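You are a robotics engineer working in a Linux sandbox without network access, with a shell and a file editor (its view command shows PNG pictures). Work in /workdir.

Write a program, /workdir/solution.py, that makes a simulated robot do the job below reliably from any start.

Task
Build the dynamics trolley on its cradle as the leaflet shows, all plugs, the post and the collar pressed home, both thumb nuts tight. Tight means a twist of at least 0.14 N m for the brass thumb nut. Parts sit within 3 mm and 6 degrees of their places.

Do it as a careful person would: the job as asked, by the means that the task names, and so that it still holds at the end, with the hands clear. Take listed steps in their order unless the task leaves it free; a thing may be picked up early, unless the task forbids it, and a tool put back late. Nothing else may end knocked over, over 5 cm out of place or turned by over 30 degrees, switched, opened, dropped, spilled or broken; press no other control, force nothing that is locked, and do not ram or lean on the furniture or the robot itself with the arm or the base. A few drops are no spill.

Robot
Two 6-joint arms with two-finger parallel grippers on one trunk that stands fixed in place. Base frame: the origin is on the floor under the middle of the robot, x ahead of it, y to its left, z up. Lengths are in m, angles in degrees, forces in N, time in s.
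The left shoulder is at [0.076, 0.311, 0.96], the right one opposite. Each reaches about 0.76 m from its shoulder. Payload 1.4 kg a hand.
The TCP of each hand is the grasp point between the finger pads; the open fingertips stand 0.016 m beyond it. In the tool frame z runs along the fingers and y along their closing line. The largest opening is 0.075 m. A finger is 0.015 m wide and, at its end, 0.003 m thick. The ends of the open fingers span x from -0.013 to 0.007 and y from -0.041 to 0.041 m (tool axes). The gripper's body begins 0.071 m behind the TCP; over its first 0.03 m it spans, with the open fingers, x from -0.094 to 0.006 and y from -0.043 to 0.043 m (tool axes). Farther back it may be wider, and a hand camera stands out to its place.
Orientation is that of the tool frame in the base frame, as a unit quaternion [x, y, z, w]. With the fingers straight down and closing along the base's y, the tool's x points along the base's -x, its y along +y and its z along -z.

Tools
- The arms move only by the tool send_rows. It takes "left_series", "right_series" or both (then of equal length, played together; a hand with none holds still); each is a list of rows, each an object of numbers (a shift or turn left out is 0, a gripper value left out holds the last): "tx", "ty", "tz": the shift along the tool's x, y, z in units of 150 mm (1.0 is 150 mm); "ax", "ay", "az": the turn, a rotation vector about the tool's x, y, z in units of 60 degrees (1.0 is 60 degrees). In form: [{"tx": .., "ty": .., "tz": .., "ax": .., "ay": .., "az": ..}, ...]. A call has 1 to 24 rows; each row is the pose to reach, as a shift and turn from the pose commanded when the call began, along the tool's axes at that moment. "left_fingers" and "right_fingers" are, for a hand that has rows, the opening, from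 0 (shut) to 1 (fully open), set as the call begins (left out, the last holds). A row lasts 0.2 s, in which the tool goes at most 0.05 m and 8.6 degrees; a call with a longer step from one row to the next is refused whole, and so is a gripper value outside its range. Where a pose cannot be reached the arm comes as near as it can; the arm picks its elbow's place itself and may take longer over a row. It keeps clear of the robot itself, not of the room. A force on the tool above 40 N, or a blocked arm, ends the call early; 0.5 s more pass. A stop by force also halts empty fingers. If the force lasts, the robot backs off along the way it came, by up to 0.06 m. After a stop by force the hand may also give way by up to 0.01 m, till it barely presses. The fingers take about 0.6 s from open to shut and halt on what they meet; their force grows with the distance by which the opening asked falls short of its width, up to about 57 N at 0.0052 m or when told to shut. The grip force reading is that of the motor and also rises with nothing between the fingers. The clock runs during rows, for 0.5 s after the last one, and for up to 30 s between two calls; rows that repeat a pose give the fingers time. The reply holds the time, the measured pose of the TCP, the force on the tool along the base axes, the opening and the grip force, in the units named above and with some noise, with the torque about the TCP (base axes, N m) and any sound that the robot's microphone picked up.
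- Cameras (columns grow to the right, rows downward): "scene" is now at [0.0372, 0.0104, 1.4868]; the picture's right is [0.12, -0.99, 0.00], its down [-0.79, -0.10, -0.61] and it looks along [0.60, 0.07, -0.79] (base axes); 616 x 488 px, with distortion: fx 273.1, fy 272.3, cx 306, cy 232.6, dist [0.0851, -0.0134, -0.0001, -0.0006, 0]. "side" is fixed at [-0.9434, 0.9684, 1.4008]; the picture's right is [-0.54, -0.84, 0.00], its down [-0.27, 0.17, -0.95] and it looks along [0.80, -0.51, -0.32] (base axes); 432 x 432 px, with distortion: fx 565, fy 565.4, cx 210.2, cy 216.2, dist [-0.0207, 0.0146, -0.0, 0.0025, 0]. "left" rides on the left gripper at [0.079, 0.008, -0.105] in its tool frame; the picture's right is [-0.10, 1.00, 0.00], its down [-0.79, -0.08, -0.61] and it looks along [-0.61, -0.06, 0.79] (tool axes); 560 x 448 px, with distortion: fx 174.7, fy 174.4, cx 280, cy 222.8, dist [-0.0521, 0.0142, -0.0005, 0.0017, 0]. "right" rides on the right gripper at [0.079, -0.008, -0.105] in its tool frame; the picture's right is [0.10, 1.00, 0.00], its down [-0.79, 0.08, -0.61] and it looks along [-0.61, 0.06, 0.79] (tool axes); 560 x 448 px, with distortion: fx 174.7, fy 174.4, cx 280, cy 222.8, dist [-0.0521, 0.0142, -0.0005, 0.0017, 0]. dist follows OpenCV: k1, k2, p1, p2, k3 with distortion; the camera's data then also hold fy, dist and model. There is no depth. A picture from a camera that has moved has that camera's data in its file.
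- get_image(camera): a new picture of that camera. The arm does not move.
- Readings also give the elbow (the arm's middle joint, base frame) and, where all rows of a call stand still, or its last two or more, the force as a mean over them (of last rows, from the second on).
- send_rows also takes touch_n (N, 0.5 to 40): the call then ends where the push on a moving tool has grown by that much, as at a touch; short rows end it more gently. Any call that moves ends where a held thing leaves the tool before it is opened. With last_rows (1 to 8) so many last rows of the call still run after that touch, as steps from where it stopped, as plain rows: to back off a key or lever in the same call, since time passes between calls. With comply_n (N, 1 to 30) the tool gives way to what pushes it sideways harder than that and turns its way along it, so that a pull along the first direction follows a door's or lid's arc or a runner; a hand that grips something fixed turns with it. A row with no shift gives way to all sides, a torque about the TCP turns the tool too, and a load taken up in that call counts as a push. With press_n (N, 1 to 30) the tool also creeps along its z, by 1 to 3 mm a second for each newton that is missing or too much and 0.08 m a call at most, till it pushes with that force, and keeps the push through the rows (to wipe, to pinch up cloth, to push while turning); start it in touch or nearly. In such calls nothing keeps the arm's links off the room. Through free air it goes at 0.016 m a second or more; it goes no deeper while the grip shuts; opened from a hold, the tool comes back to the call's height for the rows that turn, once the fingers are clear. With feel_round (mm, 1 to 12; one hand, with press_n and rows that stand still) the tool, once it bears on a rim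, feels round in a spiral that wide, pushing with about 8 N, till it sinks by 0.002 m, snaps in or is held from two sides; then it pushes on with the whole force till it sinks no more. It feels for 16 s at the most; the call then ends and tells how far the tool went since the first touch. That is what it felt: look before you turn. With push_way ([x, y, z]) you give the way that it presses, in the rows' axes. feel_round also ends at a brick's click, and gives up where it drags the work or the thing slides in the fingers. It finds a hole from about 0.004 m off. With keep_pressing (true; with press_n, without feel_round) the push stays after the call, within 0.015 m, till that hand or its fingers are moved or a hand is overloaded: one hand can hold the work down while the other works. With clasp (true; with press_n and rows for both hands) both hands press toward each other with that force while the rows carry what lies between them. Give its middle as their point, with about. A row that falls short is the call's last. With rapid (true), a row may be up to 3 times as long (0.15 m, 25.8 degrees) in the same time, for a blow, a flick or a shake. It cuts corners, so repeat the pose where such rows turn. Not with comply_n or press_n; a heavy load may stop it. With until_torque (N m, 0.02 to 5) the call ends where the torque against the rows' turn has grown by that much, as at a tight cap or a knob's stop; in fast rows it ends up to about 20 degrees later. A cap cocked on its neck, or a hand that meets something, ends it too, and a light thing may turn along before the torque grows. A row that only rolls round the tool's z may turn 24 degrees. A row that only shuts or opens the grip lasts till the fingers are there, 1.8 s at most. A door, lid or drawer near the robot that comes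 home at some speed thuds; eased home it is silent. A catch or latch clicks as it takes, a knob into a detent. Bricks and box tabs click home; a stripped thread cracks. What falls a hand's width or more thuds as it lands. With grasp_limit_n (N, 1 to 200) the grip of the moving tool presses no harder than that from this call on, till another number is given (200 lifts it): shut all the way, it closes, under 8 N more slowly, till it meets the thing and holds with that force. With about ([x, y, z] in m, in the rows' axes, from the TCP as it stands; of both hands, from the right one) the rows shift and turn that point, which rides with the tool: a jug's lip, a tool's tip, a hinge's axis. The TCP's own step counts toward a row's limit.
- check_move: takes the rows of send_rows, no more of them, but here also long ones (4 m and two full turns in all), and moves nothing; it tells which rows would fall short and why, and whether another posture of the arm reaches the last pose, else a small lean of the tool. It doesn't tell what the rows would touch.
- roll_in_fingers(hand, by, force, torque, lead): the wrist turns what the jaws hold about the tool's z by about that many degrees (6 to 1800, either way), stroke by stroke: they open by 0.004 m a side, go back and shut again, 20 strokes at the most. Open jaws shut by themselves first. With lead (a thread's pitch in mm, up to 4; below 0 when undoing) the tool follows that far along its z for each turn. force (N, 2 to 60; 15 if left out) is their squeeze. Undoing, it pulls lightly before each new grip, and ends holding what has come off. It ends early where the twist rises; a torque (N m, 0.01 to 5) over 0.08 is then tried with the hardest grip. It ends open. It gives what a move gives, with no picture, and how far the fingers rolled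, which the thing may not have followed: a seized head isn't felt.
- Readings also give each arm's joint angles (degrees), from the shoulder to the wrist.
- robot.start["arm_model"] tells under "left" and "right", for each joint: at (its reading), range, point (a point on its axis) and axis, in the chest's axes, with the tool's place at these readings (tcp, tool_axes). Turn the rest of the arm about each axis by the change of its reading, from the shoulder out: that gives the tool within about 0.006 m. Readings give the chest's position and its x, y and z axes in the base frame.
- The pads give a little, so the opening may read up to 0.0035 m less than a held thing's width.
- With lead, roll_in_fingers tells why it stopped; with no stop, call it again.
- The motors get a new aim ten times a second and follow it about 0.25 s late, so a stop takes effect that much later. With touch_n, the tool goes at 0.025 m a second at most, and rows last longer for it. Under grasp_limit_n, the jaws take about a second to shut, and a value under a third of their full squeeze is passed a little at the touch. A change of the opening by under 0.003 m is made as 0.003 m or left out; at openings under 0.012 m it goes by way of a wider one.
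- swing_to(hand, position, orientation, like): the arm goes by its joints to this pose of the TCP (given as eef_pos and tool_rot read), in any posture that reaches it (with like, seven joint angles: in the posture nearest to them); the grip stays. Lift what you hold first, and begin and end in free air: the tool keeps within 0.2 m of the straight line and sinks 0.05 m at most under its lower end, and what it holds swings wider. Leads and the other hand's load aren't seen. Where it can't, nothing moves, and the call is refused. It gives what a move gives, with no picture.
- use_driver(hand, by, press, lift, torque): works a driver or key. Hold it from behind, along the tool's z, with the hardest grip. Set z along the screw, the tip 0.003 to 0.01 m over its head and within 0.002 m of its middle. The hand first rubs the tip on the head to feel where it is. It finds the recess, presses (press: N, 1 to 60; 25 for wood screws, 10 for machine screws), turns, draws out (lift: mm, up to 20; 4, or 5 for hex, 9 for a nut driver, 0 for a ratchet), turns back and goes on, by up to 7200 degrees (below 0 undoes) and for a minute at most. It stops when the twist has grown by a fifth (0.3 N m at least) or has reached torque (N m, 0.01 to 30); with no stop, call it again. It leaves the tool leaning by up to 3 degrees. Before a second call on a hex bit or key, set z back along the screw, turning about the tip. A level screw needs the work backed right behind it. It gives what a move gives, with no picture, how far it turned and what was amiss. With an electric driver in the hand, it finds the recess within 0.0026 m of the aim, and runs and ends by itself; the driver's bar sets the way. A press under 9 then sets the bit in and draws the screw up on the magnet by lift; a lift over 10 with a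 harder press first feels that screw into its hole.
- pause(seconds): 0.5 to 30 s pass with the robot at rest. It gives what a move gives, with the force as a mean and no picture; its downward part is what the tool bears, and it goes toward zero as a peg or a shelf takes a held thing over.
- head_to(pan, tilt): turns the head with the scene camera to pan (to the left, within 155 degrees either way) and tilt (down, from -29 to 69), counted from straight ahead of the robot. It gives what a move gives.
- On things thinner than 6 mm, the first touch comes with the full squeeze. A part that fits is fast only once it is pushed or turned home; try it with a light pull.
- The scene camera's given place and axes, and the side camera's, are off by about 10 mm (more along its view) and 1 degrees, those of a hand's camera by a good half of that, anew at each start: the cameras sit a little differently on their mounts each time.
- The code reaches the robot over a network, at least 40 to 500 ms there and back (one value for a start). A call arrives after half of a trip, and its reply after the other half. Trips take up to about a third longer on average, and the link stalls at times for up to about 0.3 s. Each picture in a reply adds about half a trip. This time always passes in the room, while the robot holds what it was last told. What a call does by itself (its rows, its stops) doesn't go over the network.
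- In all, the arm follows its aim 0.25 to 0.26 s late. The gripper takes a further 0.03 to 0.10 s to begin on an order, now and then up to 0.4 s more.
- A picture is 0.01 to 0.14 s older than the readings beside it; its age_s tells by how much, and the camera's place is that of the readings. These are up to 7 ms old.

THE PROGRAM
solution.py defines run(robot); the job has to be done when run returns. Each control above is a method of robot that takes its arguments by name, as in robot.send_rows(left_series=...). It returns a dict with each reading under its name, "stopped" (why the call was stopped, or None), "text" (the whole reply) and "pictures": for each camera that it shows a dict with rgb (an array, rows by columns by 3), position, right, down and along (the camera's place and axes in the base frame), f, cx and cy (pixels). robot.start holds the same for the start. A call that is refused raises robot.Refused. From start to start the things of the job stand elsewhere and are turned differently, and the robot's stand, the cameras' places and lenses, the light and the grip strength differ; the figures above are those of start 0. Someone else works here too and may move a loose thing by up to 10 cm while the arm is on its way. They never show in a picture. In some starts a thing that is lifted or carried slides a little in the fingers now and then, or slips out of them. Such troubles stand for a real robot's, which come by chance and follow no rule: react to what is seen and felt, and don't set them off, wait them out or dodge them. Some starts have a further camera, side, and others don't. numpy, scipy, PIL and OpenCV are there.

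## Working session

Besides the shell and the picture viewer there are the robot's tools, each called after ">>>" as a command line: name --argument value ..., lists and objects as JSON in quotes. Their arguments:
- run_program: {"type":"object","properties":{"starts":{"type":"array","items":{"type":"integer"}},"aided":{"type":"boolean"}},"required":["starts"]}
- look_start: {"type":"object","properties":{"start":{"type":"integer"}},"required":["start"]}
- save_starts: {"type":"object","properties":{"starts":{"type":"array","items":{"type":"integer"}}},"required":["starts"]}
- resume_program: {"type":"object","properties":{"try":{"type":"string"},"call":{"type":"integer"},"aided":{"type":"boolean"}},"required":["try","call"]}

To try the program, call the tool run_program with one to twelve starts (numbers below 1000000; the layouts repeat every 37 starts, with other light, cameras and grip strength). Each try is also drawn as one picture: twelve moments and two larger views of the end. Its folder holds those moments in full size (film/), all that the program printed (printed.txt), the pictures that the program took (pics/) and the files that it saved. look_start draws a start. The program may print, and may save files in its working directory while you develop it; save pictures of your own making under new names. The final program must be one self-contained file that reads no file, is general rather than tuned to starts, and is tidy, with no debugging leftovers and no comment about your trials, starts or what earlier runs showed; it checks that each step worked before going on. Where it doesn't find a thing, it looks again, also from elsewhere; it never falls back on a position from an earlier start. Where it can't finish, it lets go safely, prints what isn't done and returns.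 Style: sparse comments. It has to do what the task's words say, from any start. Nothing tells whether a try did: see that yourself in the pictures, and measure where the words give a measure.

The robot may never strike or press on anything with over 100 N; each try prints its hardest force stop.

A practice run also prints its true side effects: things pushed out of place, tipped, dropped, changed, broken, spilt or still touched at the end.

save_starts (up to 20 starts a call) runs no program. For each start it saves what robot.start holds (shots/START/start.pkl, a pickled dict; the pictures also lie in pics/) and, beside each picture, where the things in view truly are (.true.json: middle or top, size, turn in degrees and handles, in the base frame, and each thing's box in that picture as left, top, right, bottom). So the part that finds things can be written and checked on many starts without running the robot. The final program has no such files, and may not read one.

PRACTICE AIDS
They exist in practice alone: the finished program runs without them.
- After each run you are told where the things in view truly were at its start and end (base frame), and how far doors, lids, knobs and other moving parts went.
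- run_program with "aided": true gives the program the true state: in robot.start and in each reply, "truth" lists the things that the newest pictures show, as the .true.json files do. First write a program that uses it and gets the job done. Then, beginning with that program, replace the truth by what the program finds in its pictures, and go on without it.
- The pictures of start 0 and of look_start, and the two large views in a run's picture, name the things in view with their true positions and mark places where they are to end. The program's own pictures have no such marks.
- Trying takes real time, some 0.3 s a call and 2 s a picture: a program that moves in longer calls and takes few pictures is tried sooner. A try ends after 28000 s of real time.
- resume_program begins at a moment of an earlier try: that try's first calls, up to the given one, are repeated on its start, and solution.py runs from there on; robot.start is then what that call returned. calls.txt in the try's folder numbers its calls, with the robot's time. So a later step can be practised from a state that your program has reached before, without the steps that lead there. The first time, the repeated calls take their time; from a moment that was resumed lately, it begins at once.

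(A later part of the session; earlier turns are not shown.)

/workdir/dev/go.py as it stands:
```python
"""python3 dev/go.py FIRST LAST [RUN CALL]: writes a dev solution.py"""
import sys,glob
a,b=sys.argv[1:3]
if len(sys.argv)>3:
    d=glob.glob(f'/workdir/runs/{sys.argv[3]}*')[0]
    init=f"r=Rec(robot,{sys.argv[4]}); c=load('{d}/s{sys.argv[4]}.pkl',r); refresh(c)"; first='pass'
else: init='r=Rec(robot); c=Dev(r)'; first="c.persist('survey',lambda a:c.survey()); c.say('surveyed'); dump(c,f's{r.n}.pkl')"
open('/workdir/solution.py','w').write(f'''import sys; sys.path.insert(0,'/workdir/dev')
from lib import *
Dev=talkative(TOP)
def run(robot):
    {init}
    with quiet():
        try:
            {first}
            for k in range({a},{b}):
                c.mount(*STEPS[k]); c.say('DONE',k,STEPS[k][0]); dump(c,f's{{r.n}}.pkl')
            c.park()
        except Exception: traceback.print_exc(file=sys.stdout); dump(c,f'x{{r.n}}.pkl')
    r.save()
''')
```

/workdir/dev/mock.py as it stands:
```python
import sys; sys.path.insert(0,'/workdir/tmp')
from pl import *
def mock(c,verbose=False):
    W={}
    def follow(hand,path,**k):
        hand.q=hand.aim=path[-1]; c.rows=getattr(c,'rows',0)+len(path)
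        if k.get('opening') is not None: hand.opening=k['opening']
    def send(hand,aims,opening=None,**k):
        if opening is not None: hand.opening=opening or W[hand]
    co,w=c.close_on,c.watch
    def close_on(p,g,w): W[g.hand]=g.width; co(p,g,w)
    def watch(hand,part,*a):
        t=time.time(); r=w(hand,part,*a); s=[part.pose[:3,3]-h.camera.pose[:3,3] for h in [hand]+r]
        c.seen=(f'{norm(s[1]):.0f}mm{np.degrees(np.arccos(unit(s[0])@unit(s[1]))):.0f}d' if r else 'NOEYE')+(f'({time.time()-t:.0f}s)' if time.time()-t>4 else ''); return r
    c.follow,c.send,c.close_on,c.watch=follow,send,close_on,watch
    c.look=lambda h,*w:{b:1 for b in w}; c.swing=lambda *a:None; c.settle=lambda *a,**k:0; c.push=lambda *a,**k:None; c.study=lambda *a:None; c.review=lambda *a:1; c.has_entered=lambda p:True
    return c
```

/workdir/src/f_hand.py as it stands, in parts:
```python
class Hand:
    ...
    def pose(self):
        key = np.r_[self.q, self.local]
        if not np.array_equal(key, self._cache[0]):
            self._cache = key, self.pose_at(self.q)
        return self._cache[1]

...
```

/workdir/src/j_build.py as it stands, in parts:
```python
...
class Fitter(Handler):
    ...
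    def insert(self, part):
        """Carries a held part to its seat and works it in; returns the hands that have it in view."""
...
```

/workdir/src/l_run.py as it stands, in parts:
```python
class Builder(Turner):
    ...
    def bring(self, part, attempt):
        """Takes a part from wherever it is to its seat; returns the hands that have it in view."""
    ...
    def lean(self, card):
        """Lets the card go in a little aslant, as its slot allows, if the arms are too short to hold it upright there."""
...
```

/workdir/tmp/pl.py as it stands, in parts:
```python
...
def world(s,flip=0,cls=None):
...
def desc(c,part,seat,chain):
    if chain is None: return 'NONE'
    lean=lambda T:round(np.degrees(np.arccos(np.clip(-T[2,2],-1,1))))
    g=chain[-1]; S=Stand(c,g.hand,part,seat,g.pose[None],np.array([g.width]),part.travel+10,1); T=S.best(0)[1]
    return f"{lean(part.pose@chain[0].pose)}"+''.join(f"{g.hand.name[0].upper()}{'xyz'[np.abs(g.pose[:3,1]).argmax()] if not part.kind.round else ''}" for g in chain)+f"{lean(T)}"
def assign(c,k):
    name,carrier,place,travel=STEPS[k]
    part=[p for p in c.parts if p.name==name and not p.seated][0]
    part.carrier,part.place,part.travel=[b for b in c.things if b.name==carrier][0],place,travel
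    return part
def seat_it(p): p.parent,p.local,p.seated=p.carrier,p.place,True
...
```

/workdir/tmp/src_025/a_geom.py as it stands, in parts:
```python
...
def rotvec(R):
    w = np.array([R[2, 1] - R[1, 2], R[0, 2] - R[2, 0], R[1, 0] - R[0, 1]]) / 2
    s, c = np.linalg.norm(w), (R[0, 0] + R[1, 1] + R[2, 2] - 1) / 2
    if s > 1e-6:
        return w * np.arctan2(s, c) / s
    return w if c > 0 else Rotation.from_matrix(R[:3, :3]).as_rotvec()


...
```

```bash
cd /workdir && sed -i 's/def close_on(p,g,w): W\[g.hand\]=g.width; co(p,g,w)/def close_on(p,g,*a): W[g.hand]=g.width; co(p,g,*a)/' dev/mock.py && cat > tmp/cdm.py <<'E'
import sys; sys.path.insert(0,'/workdir/dev')
from mock import *
for s in map(int,sys.argv[1:]):
    c=mock(world(s,0,Builder)); t=time.time(); pl=c.plan; c.ds=[]
    for k in range(16): seat_it(assign(c,k))
    p=assign(c,16); c.current=p
    def plan(part,*a):
        r=pl(part,*a); c.ds.append(desc(c,part,part.carrier.pose@part.place,r[1])); return r
    c.plan=plan
    gr=c.grasp
    def grasp(part,g,*a): c.ds.append(f'grasp w{g.width:.1f} pitch{np.degrees(np.arcsin(abs(g.pose[2,1]))):.0f}'); gr(part,g,*a)
    c.grasp=grasp
    sh=c.shut
    def shut(h,part,w,sq): h.opening=w; h.width=w
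    c.shut=shut
    try:
        c.lean(p); c.ds.append(f'lean{np.degrees(rotvec(p.place)[0]):.1f}'); c.bring(p,0); res='ok '+c.seen
    except Trouble as e: res=f'!!{e}@'+'<'.join(f.name+str(f.lineno) for f in traceback.extract_tb(e.__traceback__)[1:5])
    print(s,c.cradle.pose[:2,3].round(-1).astype(int),c.ds,res,round(time.time()-t),flush=True)
E
(timeout 550 python3 tmp/cdm.py 2 5 6 9 11 14 15 16 17 0 7 > tmp/o1.txt 2>&1 & timeout 550 python3 tmp/cdm.py 20 21 29 30 31 33 34 35 1 > tmp/o2.txt 2>&1; wait); cat tmp/o1.txt tmp/o2.txt
```

```text
2 [590  50] ['lean1.5', 'NONE', '0RyLyRy70', 'grasp w4.1 pitch15', '15RyLyRy70'] ok 129mm91d 6
5 [ 540 -100] ['lean0.0', 'NONE', '30Ry30', 'grasp w3.4 pitch10', '32Ry30'] ok 129mm69d 2
6 [540  50] ['lean0.0', 'NONE', '0RyLyRy60', 'grasp w3.4 pitch10', '10RyLyRy60'] ok 129mm91d 4
9 [590   0] ['lean0.0', 'NONE', '30RyLy60', 'grasp w4.1 pitch15', '33RyLy60'] ok 156mm88d 8
11 [590  50] ['lean1.5', 'NONE', '0RyLyRy70', 'grasp w4.9 pitch20', '20RyLyRy70'] ok 129mm91d 6
14 [590  50] ['lean1.5', 'NONE', '10RyLyRy70', 'grasp w5.7 pitch25', '27RyLyRy70'] ok 129mm91d 5
15 [590 -50] ['lean0.0', 'NONE', '0RyLy70', 'grasp w4.9 pitch20', '20RyLy70'] ok 156mm87d 3
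16 [590   0] ['lean0.0', 'NONE', '0RyLy70', 'grasp w4.9 pitch20', '20RyLy70'] ok 156mm91d 3
17 [540 100] ['lean0.0', 'NONE', '0RyLyRy70', 'grasp w3.4 pitch10', '10RyLyRy70'] ok 129mm88d 17
0 [540 100] ['lean0.0', '30RyLy40', 'grasp w2.0 pitch0'] ok 130mm98d 5
7 [440  50] ['lean0.0', '30Ry30', 'grasp w2.0 pitch0'] ok 127mm97d 1
20 [540  50] ['lean0.0', 'NONE', '0RyLyRy60', 'grasp w4.1 pitch15', '15RyLyRy60'] ok 129mm91d 6
21 [590 -50] ['lean0.0', 'NONE', '10RyLy60', 'grasp w5.7 pitch25', '27RyLy60'] ok 127mm77d 2
29 [540 -50] ['lean0.0', 'NONE', '0RyLyRy50', 'grasp w4.1 pitch15', '15RyLyRy50'] ok 129mm99d 5
30 [590 100] ['lean4.5', 'NONE', '0RyLyRyLy30', 'grasp w4.9 pitch20', '20RyLyRyLy30'] ok 158mm83d 11
31 [540 100] ['lean0.0', 'NONE', '0RyLyRy70', 'grasp w4.1 pitch15', '15RyLyRy70'] ok 129mm88d 7
33 [590 -50] ['lean0.0', 'NONE', '0RyLy70', 'grasp w4.1 pitch15', '15RyLy70'] ok 156mm87d 3
34 [540 100] ['lean0.0', 'NONE', '0RyLyRy70', 'grasp w3.4 pitch10', '10RyLyRy70'] ok 129mm88d 17
35 [590   0] ['lean0.0', 'NONE', '0RyLy60', 'grasp w4.1 pitch15', '15RyLy60'] ok 156mm88d 3
1 [440 -50] ['lean0.0', '20Ry20', 'grasp w2.0 pitch0'] ok 127mm87d 2
```

```bash
cd /workdir && python3 dev/go.py 0 17 && rm -rf tmp/src_027 && cp -r src tmp/src_027
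```

```text
(no output)
```

>>> run_program --starts '[1,26,23,0,2,14,30,33,9,6,16,21]' --aided true

```text
start 1: the program ran to its end; ended at 785 s after 552 calls; force stops 0; side effects: none; picture: runs/027_start1/film.png
truly, at the start (base frame, m): wheel set middle [0.32, 0.366, 0.785], turned -87.0 degrees; wheel set middle [0.323, 0.288, 0.785], turned -87.0 degrees; ballast block middle [0.43, 0.355, 0.772], turned -87.0 degrees; trolley deck middle [0.498, 0.298, 0.779], turned -87.0 degrees; brass mass middle [0.381, -0.284, 0.776], turned -176.0 degrees; brass mass middle [0.387, -0.364, 0.776], turned -176.0 degrees; red mass middle [0.393, -0.444, 0.777], turned -176.0 degrees; timing card middle [0.521, -0.354, 0.789], turned -86.0 degrees; axle keeper middle [0.243, 0.181, 0.749], turned 71.0 degrees; brass thumb nut middle [0.305, -0.285, 0.769], turned -176.0 degrees; axle keeper middle [0.357, 0.209, 0.764], turned -87.0 degrees; brass thumb nut middle [0.31, -0.35, 0.769], turned -176.0 degrees; mass post middle [0.318, -0.455, 0.778], turned -176.0 degrees; grip collar middle [0.315, -0.405, 0.769], turned -176.0 degrees; card clip middle [0.45, -0.274, 0.773], turned -86.0 degrees; red buffer middle [0.462, -0.433, 0.766], turned -86.0 degrees
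truly, at the end (base frame, m): wheel set middle [0.437, -0.138, 0.786], turned 90.0 degrees; wheel set middle [0.438, 0.038, 0.786], turned -90.0 degrees; ballast block middle [0.438, -0.05, 0.789], turned -90.0 degrees; trolley deck middle [0.438, -0.05, 0.812], turned -90.0 degrees; brass mass middle [0.381, -0.284, 0.776], turned -176.0 degrees; brass mass middle [0.387, -0.364, 0.776], turned -176.0 degrees; red mass middle [0.393, -0.444, 0.777], turned -176.0 degrees; timing card middle [0.522, -0.354, 0.789], turned -86.0 degrees; axle keeper middle [0.438, 0.038, 0.792], turned 90.0 degrees; brass thumb nut middle [0.438, 0.002, 0.824], turned -134.0 degrees; axle keeper middle [0.438, -0.138, 0.792], turned -90.0 degrees; brass thumb nut middle [0.311, -0.35, 0.769], turned -176.0 degrees; mass post middle [0.319, -0.455, 0.778], turned -176.0 degrees; grip collar middle [0.315, -0.405, 0.769], turned -176.0 degrees; card clip middle [0.45, -0.274, 0.773], turned -86.0 degrees; red buffer middle [0.437, -0.179, 0.796], turned -90.0 degrees
/workdir/dev/lib.py:142: RuntimeWarning: invalid value encountered in arccos
  h,g=super().strokes(*a); s.say('STROKES',h.name,len(g),round(np.degrees(np.arccos(-g[0,2,2])))); return h,g
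lib.Trouble: tightening the nut failed

start 26: the program ran to its end; ended at 673 s after 424 calls; force stops 0; side effects: tr deck is still touched; picture: runs/027_start26/film.png
truly, at the start (base frame, m): wheel set middle [0.341, 0.389, 0.785], turned -83.0 degrees; wheel set middle [0.351, 0.311, 0.785], turned -83.0 degrees; ballast block middle [0.452, 0.387, 0.772], turned -83.0 degrees; trolley deck middle [0.524, 0.336, 0.779], turned -83.0 degrees; brass mass middle [0.339, -0.23, 0.776], turned -174.0 degrees; brass mass middle [0.348, -0.31, 0.776], turned -174.0 degrees; red mass middle [0.357, -0.39, 0.777], turned -174.0 degrees; timing card middle [0.482, -0.295, 0.789], turned -84.0 degrees; axle keeper middle [0.332, 0.227, 0.764], turned -83.0 degrees; brass thumb nut middle [0.264, -0.234, 0.769], turned -174.0 degrees; axle keeper middle [0.391, 0.235, 0.764], turned -83.0 degrees; brass thumb nut middle [0.271, -0.298, 0.769], turned -174.0 degrees; mass post middle [0.283, -0.403, 0.778], turned -174.0 degrees; grip collar middle [0.277, -0.353, 0.769], turned -174.0 degrees; card clip middle [0.408, -0.218, 0.773], turned -84.0 degrees; red buffer middle [0.426, -0.376, 0.766], turned -84.0 degrees
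truly, at the end (base frame, m): wheel set middle [0.438, -0.089, 0.786], turned 89.0 degrees; wheel set middle [0.439, 0.088, 0.786], turned -90.0 degrees; ballast block middle [0.438, 0.0, 0.789], turned -90.0 degrees; trolley deck middle [0.525, 0.336, 0.808], turned -83.0 degrees; brass mass middle [0.339, -0.23, 0.776], turned -174.0 degrees; brass mass middle [0.348, -0.31, 0.776], turned -174.0 degrees; red mass middle [0.357, -0.389, 0.777], turned -174.0 degrees; timing card middle [0.482, -0.295, 0.789], turned -84.0 degrees; axle keeper middle [0.438, 0.087, 0.792], turned -90.0 degrees; brass thumb nut middle [0.264, -0.234, 0.769], turned -174.0 degrees; axle keeper middle [0.437, -0.088, 0.792], turned -90.0 degrees; brass thumb nut middle [0.271, -0.298, 0.769], turned -174.0 degrees; mass post middle [0.283, -0.403, 0.778], turned -174.0 degrees; grip collar middle [0.278, -0.353, 0.769], turned -174.0 degrees; card clip middle [0.408, -0.218, 0.773], turned -84.0 degrees; red buffer middle [0.437, -0.13, 0.796], turned -90.0 degrees
lib.Trouble: fitting the deck failed

start 23: the program ran to its end; ended at 1150 s after 822 calls; force stops 0; side effects: tr nut0 is still touched; picture: runs/027_start23/film.png
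truly, at the start (base frame, m): wheel set middle [0.286, 0.467, 0.785], turned -89.0 degrees; wheel set middle [0.288, 0.389, 0.785], turned -89.0 degrees; ballast block middle [0.396, 0.454, 0.772], turned -89.0 degrees; trolley deck middle [0.463, 0.395, 0.779], turned -89.0 degrees; brass mass middle [0.391, -0.131, 0.776], turned 179.0 degrees; brass mass middle [0.39, -0.211, 0.776], turned 179.0 degrees; red mass middle [0.39, -0.291, 0.777], turned 179.0 degrees; timing card middle [0.525, -0.213, 0.789], turned -91.0 degrees; axle keeper middle [0.26, 0.307, 0.764], turned -89.0 degrees; brass thumb nut middle [0.316, -0.126, 0.769], turned 179.0 degrees; axle keeper middle [0.344, 0.25, 0.749], turned -165.0 degrees; brass thumb nut middle [0.316, -0.191, 0.769], turned 179.0 degrees; mass post middle [0.315, -0.296, 0.778], turned 179.0 degrees; grip collar middle [0.315, -0.246, 0.769], turned 179.0 degrees; card clip middle [0.461, -0.127, 0.773], turned -91.0 degrees; red buffer middle [0.46, -0.287, 0.766], turned -91.0 degrees
truly, at the end (base frame, m): wheel set middle [0.439, 0.012, 0.786], turned 90.0 degrees; wheel set middle [0.437, 0.188, 0.786], turned 91.0 degrees; ballast block middle [0.438, 0.1, 0.789], turned -89.0 degrees; trolley deck middle [0.438, 0.099, 0.812], turned -90.0 degrees; brass mass middle [0.391, -0.131, 0.776], turned 179.0 degrees; brass mass middle [0.39, -0.211, 0.776], turned 179.0 degrees; red mass middle [0.39, -0.291, 0.777], turned 179.0 degrees; timing card middle [0.525, -0.213, 0.789], turned -91.0 degrees; axle keeper middle [0.439, 0.012, 0.792], turned 91.0 degrees; brass thumb nut middle [0.283, 0.099, 0.963], turned -154.0 degrees; axle keeper middle [0.437, 0.188, 0.792], turned -89.0 degrees; brass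 thumb nut middle [0.316, -0.191, 0.769], turned 179.0 degrees; mass post middle [0.315, -0.296, 0.778], turned 179.0 degrees; grip collar middle [0.315, -0.246, 0.769], turned 179.0 degrees; card clip middle [0.461, -0.127, 0.773], turned -91.0 degrees; red buffer middle [0.439, -0.029, 0.796], turned -89.0 degrees
lib.Trouble: fitting the nut failed

start 0: the program ran to its end; ended at 2511 s after 1449 calls; force stops 0; side effects: none; picture: runs/027_start0/film.png
truly, at the start (base frame, m): wheel set middle [0.4, 0.535, 0.785], turned -93.0 degrees; wheel set middle [0.396, 0.457, 0.785], turned -93.0 degrees; ballast block middle [0.509, 0.514, 0.772], turned -93.0 degrees; trolley deck middle [0.571, 0.451, 0.779], turned -93.0 degrees; brass mass middle [0.447, -0.135, 0.776], turned 177.0 degrees; brass mass middle [0.444, -0.215, 0.776], turned 177.0 degrees; red mass middle [0.44, -0.295, 0.777], turned 177.0 degrees; timing card middle [0.578, -0.221, 0.789], turned -93.0 degrees; axle keeper middle [0.313, 0.451, 0.749], turned 100.0 degrees; brass thumb nut middle [0.372, -0.127, 0.769], turned 177.0 degrees; axle keeper middle [0.379, 0.3, 0.749], turned 6.0 degrees; brass thumb nut middle [0.369, -0.192, 0.769], turned 177.0 degrees; mass post middle [0.365, -0.297, 0.778], turned 177.0 degrees; grip collar middle [0.367, -0.247, 0.769], turned 177.0 degrees; card clip middle [0.517, -0.133, 0.773], turned -93.0 degrees; red buffer middle [0.51, -0.293, 0.766], turned -93.0 degrees
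truly, at the end (base frame, m): wheel set middle [0.538, 0.012, 0.786], turned 90.0 degrees; wheel set middle [0.539, 0.188, 0.786], turned 90.0 degrees; ballast block middle [0.538, 0.1, 0.789], turned -90.0 degrees; trolley deck middle [0.538, 0.099, 0.812], turned -90.0 degrees; brass mass middle [0.538, 0.099, 0.823], turned -151.0 degrees; brass mass middle [0.539, 0.099, 0.83], turned -151.0 degrees; red mass middle [0.539, 0.1, 0.839], turned -134.0 degrees; timing card middle [0.538, 0.188, 0.86], turned -90.0 degrees; axle keeper middle [0.537, 0.012, 0.792], turned 90.0 degrees; brass thumb nut middle [0.539, 0.152, 0.818], turned -16.0 degrees; axle keeper middle [0.539, 0.188, 0.792], turned 90.0 degrees; brass thumb nut middle [0.538, 0.048, 0.818], turned 176.0 degrees; mass post middle [0.539, 0.1, 0.835], turned -92.0 degrees; grip collar middle [0.539, 0.1, 0.852], turned 160.0 degrees; card clip middle [0.539, 0.19, 0.827], turned -90.0 degrees; red buffer middle [0.537, -0.03, 0.795], turned -90.0 degrees
#1448 2506s DONE 16 card

start 2: the program ran to its end; ended at 1106 s after 655 calls; force stops 0; side effects: none; picture: runs/027_start2/film.png
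truly, at the start (base frame, m): wheel set middle [0.524, 0.461, 0.785], turned -93.0 degrees; wheel set middle [0.519, 0.384, 0.785], turned -93.0 degrees; ballast block middle [0.632, 0.439, 0.772], turned -93.0 degrees; trolley deck middle [0.694, 0.375, 0.779], turned -93.0 degrees; brass mass middle [0.499, -0.173, 0.776], turned 176.0 degrees; brass mass middle [0.493, -0.253, 0.776], turned 176.0 degrees; red mass middle [0.488, -0.333, 0.777], turned 176.0 degrees; timing card middle [0.628, -0.262, 0.789], turned -94.0 degrees; axle keeper middle [0.484, 0.305, 0.764], turned -93.0 degrees; brass thumb nut middle [0.424, -0.163, 0.769], turned 176.0 degrees; axle keeper middle [0.544, 0.301, 0.764], turned -93.0 degrees; brass thumb nut middle [0.42, -0.228, 0.769], turned 176.0 degrees; mass post middle [0.413, -0.333, 0.778], turned 176.0 degrees; grip collar middle [0.416, -0.283, 0.769], turned 176.0 degrees; card clip middle [0.569, -0.173, 0.773], turned -94.0 degrees; red buffer middle [0.559, -0.332, 0.766], turned -94.0 degrees
truly, at the end (base frame, m): wheel set middle [0.588, -0.038, 0.786], turned 90.0 degrees; wheel set middle [0.588, 0.138, 0.786], turned -90.0 degrees; ballast block middle [0.588, 0.05, 0.789], turned -90.0 degrees; trolley deck middle [0.588, 0.05, 0.812], turned -89.0 degrees; brass mass middle [0.499, -0.173, 0.776], turned 176.0 degrees; brass mass middle [0.494, -0.253, 0.776], turned 176.0 degrees; red mass middle [0.489, -0.333, 0.777], turned 176.0 degrees; timing card middle [0.628, -0.262, 0.789], turned -94.0 degrees; axle keeper middle [0.588, 0.138, 0.792], turned -90.0 degrees; brass thumb nut middle [0.588, 0.102, 0.822], turned 98.0 degrees; axle keeper middle [0.588, -0.038, 0.792], turned -90.0 degrees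; brass thumb nut middle [0.42, -0.228, 0.769], turned 176.0 degrees; mass post middle [0.413, -0.333, 0.778], turned 176.0 degrees; grip collar middle [0.417, -0.283, 0.769], turned 176.0 degrees; card clip middle [0.569, -0.173, 0.773], turned -94.0 degrees; red buffer middle [0.588, -0.08, 0.796], turned -90.0 degrees
lib.Trouble: tightening the nut failed

start 14: the program ran to its end; ended at 112 s after 54 calls; force stops 0; side effects: tr wheels0 is still touched; picture: runs/027_start14/film.png
truly, at the start (base frame, m): wheel set middle [0.506, 0.447, 0.785], turned -96.0 degrees; wheel set middle [0.497, 0.369, 0.785], turned -96.0 degrees; ballast block middle [0.614, 0.419, 0.772], turned -96.0 degrees; trolley deck middle [0.672, 0.352, 0.779], turned -96.0 degrees; brass mass middle [0.538, -0.191, 0.776], turned -172.0 degrees; brass mass middle [0.548, -0.27, 0.776], turned -172.0 degrees; red mass middle [0.559, -0.35, 0.777], turned -172.0 degrees; timing card middle [0.682, -0.252, 0.789], turned -82.0 degrees; axle keeper middle [0.459, 0.292, 0.764], turned -96.0 degrees; brass thumb nut middle [0.463, -0.196, 0.769], turned -172.0 degrees; axle keeper middle [0.518, 0.286, 0.764], turned -96.0 degrees; brass thumb nut middle [0.471, -0.261, 0.769], turned -172.0 degrees; mass post middle [0.486, -0.365, 0.778], turned -172.0 degrees; grip collar middle [0.479, -0.315, 0.769], turned -172.0 degrees; card clip middle [0.606, -0.177, 0.773], turned -82.0 degrees; red buffer middle [0.628, -0.335, 0.766], turned -82.0 degrees
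truly, at the end (base frame, m): wheel set middle [0.586, -0.039, 0.803], turned 89.0 degrees; wheel set middle [0.497, 0.369, 0.785], turned -96.0 degrees; ballast block middle [0.614, 0.419, 0.772], turned -96.0 degrees; trolley deck middle [0.672, 0.352, 0.779], turned -96.0 degrees; brass mass middle [0.538, -0.191, 0.776], turned -172.0 degrees; brass mass middle [0.548, -0.27, 0.776], turned -172.0 degrees; red mass middle [0.559, -0.35, 0.777], turned -172.0 degrees; timing card middle [0.682, -0.252, 0.789], turned -82.0 degrees; axle keeper middle [0.459, 0.292, 0.764], turned -96.0 degrees; brass thumb nut middle [0.463, -0.196, 0.769], turned -172.0 degrees; axle keeper middle [0.518, 0.286, 0.764], turned -96.0 degrees; brass thumb nut middle [0.471, -0.261, 0.769], turned -172.0 degrees; mass post middle [0.486, -0.365, 0.778], turned -172.0 degrees; grip collar middle [0.479, -0.315, 0.769], turned -172.0 degrees; card clip middle [0.606, -0.177, 0.773], turned -82.0 degrees; red buffer middle [0.628, -0.335, 0.766], turned -82.0 degrees
  r = _umath_linalg.det(a, signature=signature)
lib.Trouble: fitting the wheel set failed

start 30: the program ran to its end; ended at 826 s after 554 calls; force stops 0; side effects: tr hitch is still touched; picture: runs/027_start30/film.png
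truly, at the start (base frame, m): wheel set middle [0.491, 0.499, 0.785], turned -91.0 degrees; wheel set middle [0.491, 0.421, 0.785], turned -91.0 degrees; ballast block middle [0.601, 0.483, 0.772], turned -91.0 degrees; trolley deck middle [0.666, 0.422, 0.779], turned -91.0 degrees; brass mass middle [0.493, -0.138, 0.776], turned -171.0 degrees; brass mass middle [0.506, -0.217, 0.776], turned -171.0 degrees; red mass middle [0.519, -0.296, 0.777], turned -171.0 degrees; timing card middle [0.639, -0.195, 0.789], turned -81.0 degrees; axle keeper middle [0.46, 0.341, 0.764], turned -91.0 degrees; brass thumb nut middle [0.418, -0.145, 0.769], turned -171.0 degrees; axle keeper middle [0.473, 0.27, 0.749], turned 29.0 degrees; brass thumb nut middle [0.428, -0.209, 0.769], turned -171.0 degrees; mass post middle [0.445, -0.313, 0.778], turned -171.0 degrees; grip collar middle [0.437, -0.264, 0.769], turned -171.0 degrees; card clip middle [0.561, -0.122, 0.773], turned -81.0 degrees; red buffer middle [0.587, -0.279, 0.766], turned -81.0 degrees
truly, at the end (base frame, m): wheel set middle [0.588, 0.012, 0.786], turned 90.0 degrees; wheel set middle [0.588, 0.188, 0.786], turned 90.0 degrees; ballast block middle [0.588, 0.1, 0.789], turned -90.0 degrees; trolley deck middle [0.665, 0.422, 0.779], turned -91.0 degrees; brass mass middle [0.493, -0.138, 0.776], turned -171.0 degrees; brass mass middle [0.506, -0.217, 0.776], turned -171.0 degrees; red mass middle [0.519, -0.296, 0.777], turned -171.0 degrees; timing card middle [0.639, -0.195, 0.789], turned -81.0 degrees; axle keeper middle [0.588, 0.012, 0.792], turned -90.0 degrees; brass thumb nut middle [0.418, -0.145, 0.769], turned -171.0 degrees; axle keeper middle [0.588, 0.188, 0.792], turned 90.0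 degrees; brass thumb nut middle [0.428, -0.209, 0.769], turned -171.0 degrees; mass post middle [0.445, -0.313, 0.778], turned -171.0 degrees; grip collar middle [0.437, -0.264, 0.769], turned -171.0 degrees; card clip middle [0.561, -0.122, 0.773], turned -81.0 degrees; red buffer middle [0.587, -0.279, 0.766], turned -81.0 degrees
lib.Trouble: fitting the tow eye failed

start 33: the program ran to its end; ended at 2404 s after 1193 calls; force stops 0; side effects: tr post is still touched; picture: runs/027_start33/film.png
truly, at the start (base frame, m): wheel set middle [0.473, 0.341, 0.785], turned -90.0 degrees; wheel set middle [0.473, 0.263, 0.785], turned -90.0 degrees; ballast block middle [0.583, 0.325, 0.772], turned -90.0 degrees; trolley deck middle [0.648, 0.265, 0.779], turned -90.0 degrees; brass mass middle [0.507, -0.286, 0.776], turned -179.0 degrees; brass mass middle [0.508, -0.366, 0.776], turned -179.0 degrees; red mass middle [0.508, -0.446, 0.777], turned -179.0 degrees; timing card middle [0.643, -0.365, 0.789], turned -89.0 degrees; axle keeper middle [0.443, 0.182, 0.764], turned -90.0 degrees; brass thumb nut middle [0.432, -0.282, 0.769], turned -179.0 degrees; axle keeper middle [0.58, 0.121, 0.749], turned 31.0 degrees; brass thumb nut middle [0.432, -0.347, 0.769], turned -179.0 degrees; mass post middle [0.433, -0.452, 0.778], turned -179.0 degrees; grip collar middle [0.433, -0.402, 0.769], turned -179.0 degrees; card clip middle [0.577, -0.28, 0.773], turned -89.0 degrees; red buffer middle [0.578, -0.44, 0.766], turned -89.0 degrees
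truly, at the end (base frame, m): wheel set middle [0.589, -0.134, 0.788], turned 85.0 degrees; wheel set middle [0.556, 0.039, 0.797], turned -81.0 degrees; ballast block middle [0.573, -0.049, 0.795], turned 100.0 degrees; trolley deck middle [0.574, -0.05, 0.818], turned -80.0 degrees; brass mass middle [0.507, -0.286, 0.776], turned -180.0 degrees; brass mass middle [0.507, -0.366, 0.776], turned -180.0 degrees; red mass middle [0.508, -0.446, 0.777], turned -180.0 degrees; timing card middle [0.642, -0.365, 0.789], turned -90.0 degrees; axle keeper middle [0.588, -0.135, 0.794], turned -80.0 degrees; brass thumb nut middle [0.565, 0.002, 0.826], turned -158.0 degrees; axle keeper middle [0.557, 0.038, 0.802], turned -80.0 degrees; brass thumb nut middle [0.583, -0.1, 0.822], turned -123.0 degrees; mass post middle [0.586, -0.051, 0.874], turned -45.0 degrees; grip collar middle [0.433, -0.402, 0.769], turned -180.0 degrees; card clip middle [0.577, -0.28, 0.773], turned -90.0 degrees; red buffer middle [0.596, -0.176, 0.796], turned -80.0 degrees
  r = _umath_linalg.det(a, signature=signature)
lib.Trouble: fitting the post failed

start 9: the program ran to its end; ended at 2451 s after 1341 calls; force stops 0; side effects: tr post is still touched; picture: runs/027_start9/film.png
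truly, at the start (base frame, m): wheel set middle [0.448, 0.379, 0.785], turned -91.0 degrees; wheel set middle [0.446, 0.301, 0.785], turned -91.0 degrees; ballast block middle [0.557, 0.36, 0.772], turned -91.0 degrees; trolley deck middle [0.621, 0.299, 0.779], turned -91.0 degrees; brass mass middle [0.504, -0.232, 0.776], turned -173.0 degrees; brass mass middle [0.514, -0.312, 0.776], turned -173.0 degrees; red mass middle [0.525, -0.391, 0.777], turned -173.0 degrees; timing card middle [0.648, -0.294, 0.789], turned -83.0 degrees; axle keeper middle [0.414, 0.221, 0.764], turned -91.0 degrees; brass thumb nut middle [0.429, -0.237, 0.769], turned -173.0 degrees; axle keeper middle [0.431, 0.163, 0.749], turned 175.0 degrees; brass thumb nut middle [0.437, -0.301, 0.769], turned -173.0 degrees; mass post middle [0.451, -0.405, 0.778], turned -173.0 degrees; grip collar middle [0.444, -0.356, 0.769], turned -173.0 degrees; card clip middle [0.573, -0.218, 0.773], turned -83.0 degrees; red buffer middle [0.593, -0.376, 0.766], turned -83.0 degrees
truly, at the end (base frame, m): wheel set middle [0.588, -0.088, 0.786], turned 90.0 degrees; wheel set middle [0.589, 0.088, 0.786], turned -90.0 degrees; ballast block middle [0.588, 0.001, 0.789], turned -90.0 degrees; trolley deck middle [0.589, 0.001, 0.812], turned -89.0 degrees; brass mass middle [0.504, -0.232, 0.776], turned -173.0 degrees; brass mass middle [0.514, -0.312, 0.776], turned -173.0 degrees; red mass middle [0.525, -0.391, 0.777], turned -173.0 degrees; timing card middle [0.648, -0.294, 0.789], turned -83.0 degrees; axle keeper middle [0.589, -0.088, 0.792], turned -90.0 degrees; brass thumb nut middle [0.589, 0.052, 0.818], turned -140.0 degrees; axle keeper middle [0.589, 0.088, 0.792], turned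 90.0 degrees; brass thumb nut middle [0.589, -0.052, 0.818], turned -140.0 degrees; mass post middle [0.403, -0.151, 0.746], turned 154.0 degrees; grip collar middle [0.444, -0.356, 0.769], turned -173.0 degrees; card clip middle [0.573, -0.218, 0.773], turned -83.0 degrees; red buffer middle [0.588, -0.129, 0.796], turned -90.0 degrees
lib.Trouble: fitting the post failed

start 6: the program ran to its end; ended at 1108 s after 749 calls; force stops 0; side effects: none; picture: runs/027_start6/film.png
truly, at the start (base frame, m): wheel set middle [0.423, 0.441, 0.785], turned -90.0 degrees; wheel set middle [0.423, 0.363, 0.785], turned -90.0 degrees; ballast block middle [0.533, 0.425, 0.772], turned -90.0 degrees; trolley deck middle [0.598, 0.365, 0.779], turned -90.0 degrees; brass mass middle [0.473, -0.185, 0.776], turned 180.0 degrees; brass mass middle [0.473, -0.265, 0.776], turned 180.0 degrees; red mass middle [0.473, -0.345, 0.777], turned 180.0 degrees; timing card middle [0.608, -0.265, 0.789], turned -90.0 degrees; axle keeper middle [0.403, 0.508, 0.749], turned -149.0 degrees; brass thumb nut middle [0.398, -0.18, 0.769], turned 180.0 degrees; axle keeper middle [0.549, 0.221, 0.749], turned -167.0 degrees; brass thumb nut middle [0.398, -0.245, 0.769], turned 180.0 degrees; mass post middle [0.398, -0.35, 0.778], turned 180.0 degrees; grip collar middle [0.398, -0.3, 0.769], turned 180.0 degrees; card clip middle [0.543, -0.18, 0.773], turned -90.0 degrees; red buffer middle [0.543, -0.34, 0.766], turned -90.0 degrees
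truly, at the end (base frame, m): wheel set middle [0.537, -0.038, 0.786], turned 89.0 degrees; wheel set middle [0.539, 0.138, 0.786], turned 90.0 degrees; ballast block middle [0.539, 0.05, 0.789], turned 89.0 degrees; trolley deck middle [0.538, 0.05, 0.812], turned -91.0 degrees; brass mass middle [0.473, -0.185, 0.776], turned 180.0 degrees; brass mass middle [0.472, -0.265, 0.776], turned 180.0 degrees; red mass middle [0.472, -0.345, 0.777], turned 180.0 degrees; timing card middle [0.607, -0.265, 0.789], turned -90.0 degrees; axle keeper middle [0.539, 0.138, 0.792], turned 90.0 degrees; brass thumb nut middle [0.558, 0.099, 0.818], turned -152.0 degrees; axle keeper middle [0.538, -0.038, 0.792], turned -90.0 degrees; brass thumb nut middle [0.397, -0.245, 0.769], turned 180.0 degrees; mass post middle [0.397, -0.35, 0.778], turned 180.0 degrees; grip collar middle [0.397, -0.3, 0.769], turned 180.0 degrees; card clip middle [0.543, -0.18, 0.773], turned -90.0 degrees; red buffer middle [0.537, -0.079, 0.795], turned -90.0 degrees
lib.Trouble: fitting the nut failed

start 16: the program ran to its end; ended at 766 s after 558 calls; force stops 0; side effects: tr keeper0 is still touched; picture: runs/027_start16/film.png
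truly, at the start (base frame, m): wheel set middle [0.502, 0.439, 0.785], turned -93.0 degrees; wheel set middle [0.498, 0.361, 0.785], turned -93.0 degrees; ballast block middle [0.611, 0.417, 0.772], turned -93.0 degrees; trolley deck middle [0.672, 0.353, 0.779], turned -93.0 degrees; brass mass middle [0.525, -0.239, 0.776], turned -174.0 degrees; brass mass middle [0.534, -0.319, 0.776], turned -174.0 degrees; red mass middle [0.542, -0.398, 0.777], turned -174.0 degrees; timing card middle [0.668, -0.304, 0.789], turned -84.0 degrees; axle keeper middle [0.463, 0.282, 0.764], turned -93.0 degrees; brass thumb nut middle [0.45, -0.243, 0.769], turned -174.0 degrees; axle keeper middle [0.523, 0.279, 0.764], turned -93.0 degrees; brass thumb nut middle [0.457, -0.307, 0.769], turned -174.0 degrees; mass post middle [0.468, -0.412, 0.778], turned -174.0 degrees; grip collar middle [0.463, -0.362, 0.769], turned -174.0 degrees; card clip middle [0.594, -0.227, 0.773], turned -84.0 degrees; red buffer middle [0.611, -0.385, 0.766], turned -84.0 degrees
truly, at the end (base frame, m): wheel set middle [0.589, -0.089, 0.786], turned 90.0 degrees; wheel set middle [0.588, 0.087, 0.786], turned 90.0 degrees; ballast block middle [0.588, 0.0, 0.789], turned 90.0 degrees; trolley deck middle [0.674, 0.353, 0.779], turned -93.0 degrees; brass mass middle [0.525, -0.239, 0.776], turned -174.0 degrees; brass mass middle [0.534, -0.319, 0.776], turned -174.0 degrees; red mass middle [0.542, -0.398, 0.777], turned -174.0 degrees; timing card middle [0.668, -0.304, 0.789], turned -84.0 degrees; axle keeper middle [0.601, 0.082, 0.795], turned 92.0 degrees; brass thumb nut middle [0.45, -0.243, 0.769], turned -174.0 degrees; axle keeper middle [0.588, -0.089, 0.793], turned -90.0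 degrees; brass thumb nut middle [0.457, -0.307, 0.769], turned -174.0 degrees; mass post middle [0.468, -0.412, 0.778], turned -174.0 degrees; grip collar middle [0.463, -0.362, 0.769], turned -174.0 degrees; card clip middle [0.594, -0.227, 0.773], turned -84.0 degrees; red buffer middle [0.611, -0.385, 0.766], turned -84.0 degrees
lib.Trouble: fitting the keeper failed

start 21: the program ran to its end; ended at 2746 s after 1620 calls; force stops 0; side effects: tr post is still touched; picture: runs/027_start21/film.png
truly, at the start (base frame, m): wheel set middle [0.479, 0.347, 0.785], turned -96.0 degrees; wheel set middle [0.471, 0.269, 0.785], turned -96.0 degrees; ballast block middle [0.587, 0.32, 0.772], turned -96.0 degrees; trolley deck middle [0.645, 0.254, 0.779], turned -96.0 degrees; brass mass middle [0.549, -0.288, 0.776], turned 177.0 degrees; brass mass middle [0.545, -0.368, 0.776], turned 177.0 degrees; red mass middle [0.541, -0.448, 0.777], turned 177.0 degrees; timing card middle [0.68, -0.375, 0.789], turned -93.0 degrees; axle keeper middle [0.371, 0.202, 0.749], turned -114.0 degrees; brass thumb nut middle [0.475, -0.279, 0.769], turned 177.0 degrees; axle keeper middle [0.493, 0.186, 0.764], turned -96.0 degrees; brass thumb nut middle [0.471, -0.344, 0.769], turned 177.0 degrees; mass post middle [0.465, -0.449, 0.778], turned 177.0 degrees; grip collar middle [0.468, -0.399, 0.769], turned 177.0 degrees; card clip middle [0.619, -0.287, 0.773], turned -93.0 degrees; red buffer middle [0.611, -0.446, 0.766], turned -93.0 degrees
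truly, at the end (base frame, m): wheel set middle [0.587, -0.138, 0.786], turned -90.0 degrees; wheel set middle [0.588, 0.039, 0.786], turned 90.0 degrees; ballast block middle [0.588, -0.049, 0.789], turned -90.0 degrees; trolley deck middle [0.588, -0.049, 0.812], turned -90.0 degrees; brass mass middle [0.549, -0.288, 0.776], turned 177.0 degrees; brass mass middle [0.545, -0.368, 0.776], turned 177.0 degrees; red mass middle [0.539, -0.448, 0.777], turned 175.0 degrees; timing card middle [0.68, -0.375, 0.789], turned -93.0 degrees; axle keeper middle [0.588, 0.038, 0.792], turned -90.0 degrees; brass thumb nut middle [0.588, 0.002, 0.818], turned -162.0 degrees; axle keeper middle [0.587, -0.138, 0.792], turned -90.0 degrees; brass thumb nut middle [0.587, -0.102, 0.818], turned -178.0 degrees; mass post middle [0.603, -0.041, 0.843], turned -136.0 degrees; grip collar middle [0.468, -0.399, 0.769], turned 177.0 degrees; card clip middle [0.619, -0.287, 0.773], turned -93.0 degrees; red buffer middle [0.587, -0.179, 0.795], turned -90.0 degrees
  r = _umath_linalg.det(a, signature=signature)
lib.Trouble: fitting the post failed
```

```bash
cd /workdir; for s in 1 26 23 2 14 30; do echo "=== $s"; grep -E 'TROUBLE|TRUTH|inspect' runs/027_start$s/log.txt | cut -c1-230 | head -20; done
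```

```text
=== 1
#15 29s   TRUTH axle keeper [-56 -26 -15] [0.243, 0.181, 0.749] 71.0 90
#300 400s inspect keeper [251.0 181.0 758.0] True [244.2 182.4 748.5][80.5 53.7 53.5]
#542 756s TROUBLE ValueError cannot convert float NaN to integer tighten46<<lambda>98
#544 761s TROUBLE ValueError cannot convert float NaN to integer tighten46<<lambda>98
#546 767s TROUBLE ValueError cannot convert float NaN to integer tighten46<<lambda>98
#548 773s TROUBLE ValueError cannot convert float NaN to integer tighten46<<lambda>98
#550 779s TROUBLE ValueError cannot convert float NaN to integer tighten46<<lambda>98
#552 785s TROUBLE ValueError cannot convert float NaN to integer tighten46<<lambda>98
=== 26
#414 655s TROUBLE Trouble the left arm has no free way travel204<insert232<bring34<fit90
#416 658s TROUBLE Trouble the left arm has no free way travel204<insert232<bring34<fit90
#418 662s TROUBLE Trouble the left arm has no free way travel204<set_down158<bring17<fit90
#420 666s TROUBLE Trouble the left arm has no free way travel204<insert232<bring34<fit90
#422 669s TROUBLE Trouble the left arm has no free way travel204<insert232<bring34<fit90
#424 673s TROUBLE Trouble the left arm has no free way travel204<set_down158<bring17<fit90
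=== 23
#15 28s   TRUTH axle keeper [23 -59 -14] [0.344, 0.25, 0.749] -165.0 90
#202 330s inspect keeper [338.0 253.0 758.0] True [343.5 249.5 748.6][19.0 -117.8 -119.0]
#418 606s TROUBLE Trouble the tow eye does not go in insert242<bring34<fit90
#519 715s TROUBLE Trouble the tow eye does not go in insert242<bring34<fit90
#641 868s TROUBLE Trouble the tow eye does not go in insert242<bring34<fit90
#776 1073s TROUBLE Trouble the left arm cannot reach slide157<enter275<insert235<bring34<fit90
#780 1079s TROUBLE Trouble the nut cannot be set in with this grip insert230<bring34<fit90
#812 1138s TROUBLE Trouble the right arm cannot reach slide157<hand_over126<bring33<fit90
#816 1144s TROUBLE Trouble the nut cannot be set in with this grip insert230<bring34<fit90
=== 2
#95 190s TROUBLE Trouble the ballast cannot be set in with this grip insert230<bring34<fit90
#118 220s TROUBLE Trouble the ballast cannot be set in with this grip insert230<bring34<fit90
#124 234s TROUBLE Trouble the right arm is held up follow147<travel205<set_down158<bring17<fit90
#129 245s TROUBLE Trouble the right arm is held up follow147<travel205<hand_over118<bring33<fit90
#181 312s TROUBLE Trouble the left arm cannot reach slide157<enter275<insert235<bring34<fit90
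#479 814s TROUBLE Trouble the left fingers do not get to the nut close_on54<grasp71<bring31<fit90
#487 831s   TRUTH brass thumb nut [-1 -1 -10] [0.424, -0.164, 0.769] 176.0 0
#564 955s TROUBLE Trouble the left arm is held up follow147<rewind53<tighten67<<lambda>98
#579 980s TROUBLE Trouble the left arm is held up follow147<rewind53<tighten67<<lambda>98
#596 1008s TROUBLE Trouble the left arm is held up follow147<rewind53<tighten67<<lambda>98
#620 1050s TROUBLE Trouble the left arm is held up follow147<rewind53<tighten67<<lambda>98
#638 1078s TROUBLE Trouble the left arm is held up follow147<rewind53<tighten67<<lambda>98
#655 1106s TROUBLE Trouble the left arm is held up follow147<rewind53<tighten67<<lambda>98
=== 14
#38 84s TROUBLE LinAlgError SVD did not converge _raise_linalgerror_svd_nonconvergence172<svd1862<scipy.spatial.transform._rotation.Rotation.from_matrix1159<rotvec36<settle227<enter278<insert235<bring34<fit90
=== 30
#15 27s   TRUTH axle keeper [12 -73 -15] [0.473, 0.27, 0.749] 29.0 90
#25 48s TROUBLE Trouble the left fingers missed the wheel set shut41<close_on55<grasp71<bring31<fit90
#186 272s TROUBLE Trouble the wheel set does not go in insert242<bring34<fit90
#241 343s TROUBLE Trouble the ballast cannot be set in with this grip insert230<bring34<fit90
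#244 350s TROUBLE Trouble the left arm is held up follow147<travel205<hand_over118<bring33<fit90
#360 537s inspect keeper [476.0 268.0 758.0] True [473.6 276.5 748.1][90.5 28.4 24.3]
#538 808s TROUBLE Trouble the right arm fell short send132<jog248<settle239<close_on51<hand_over128<bring33<fit90
```

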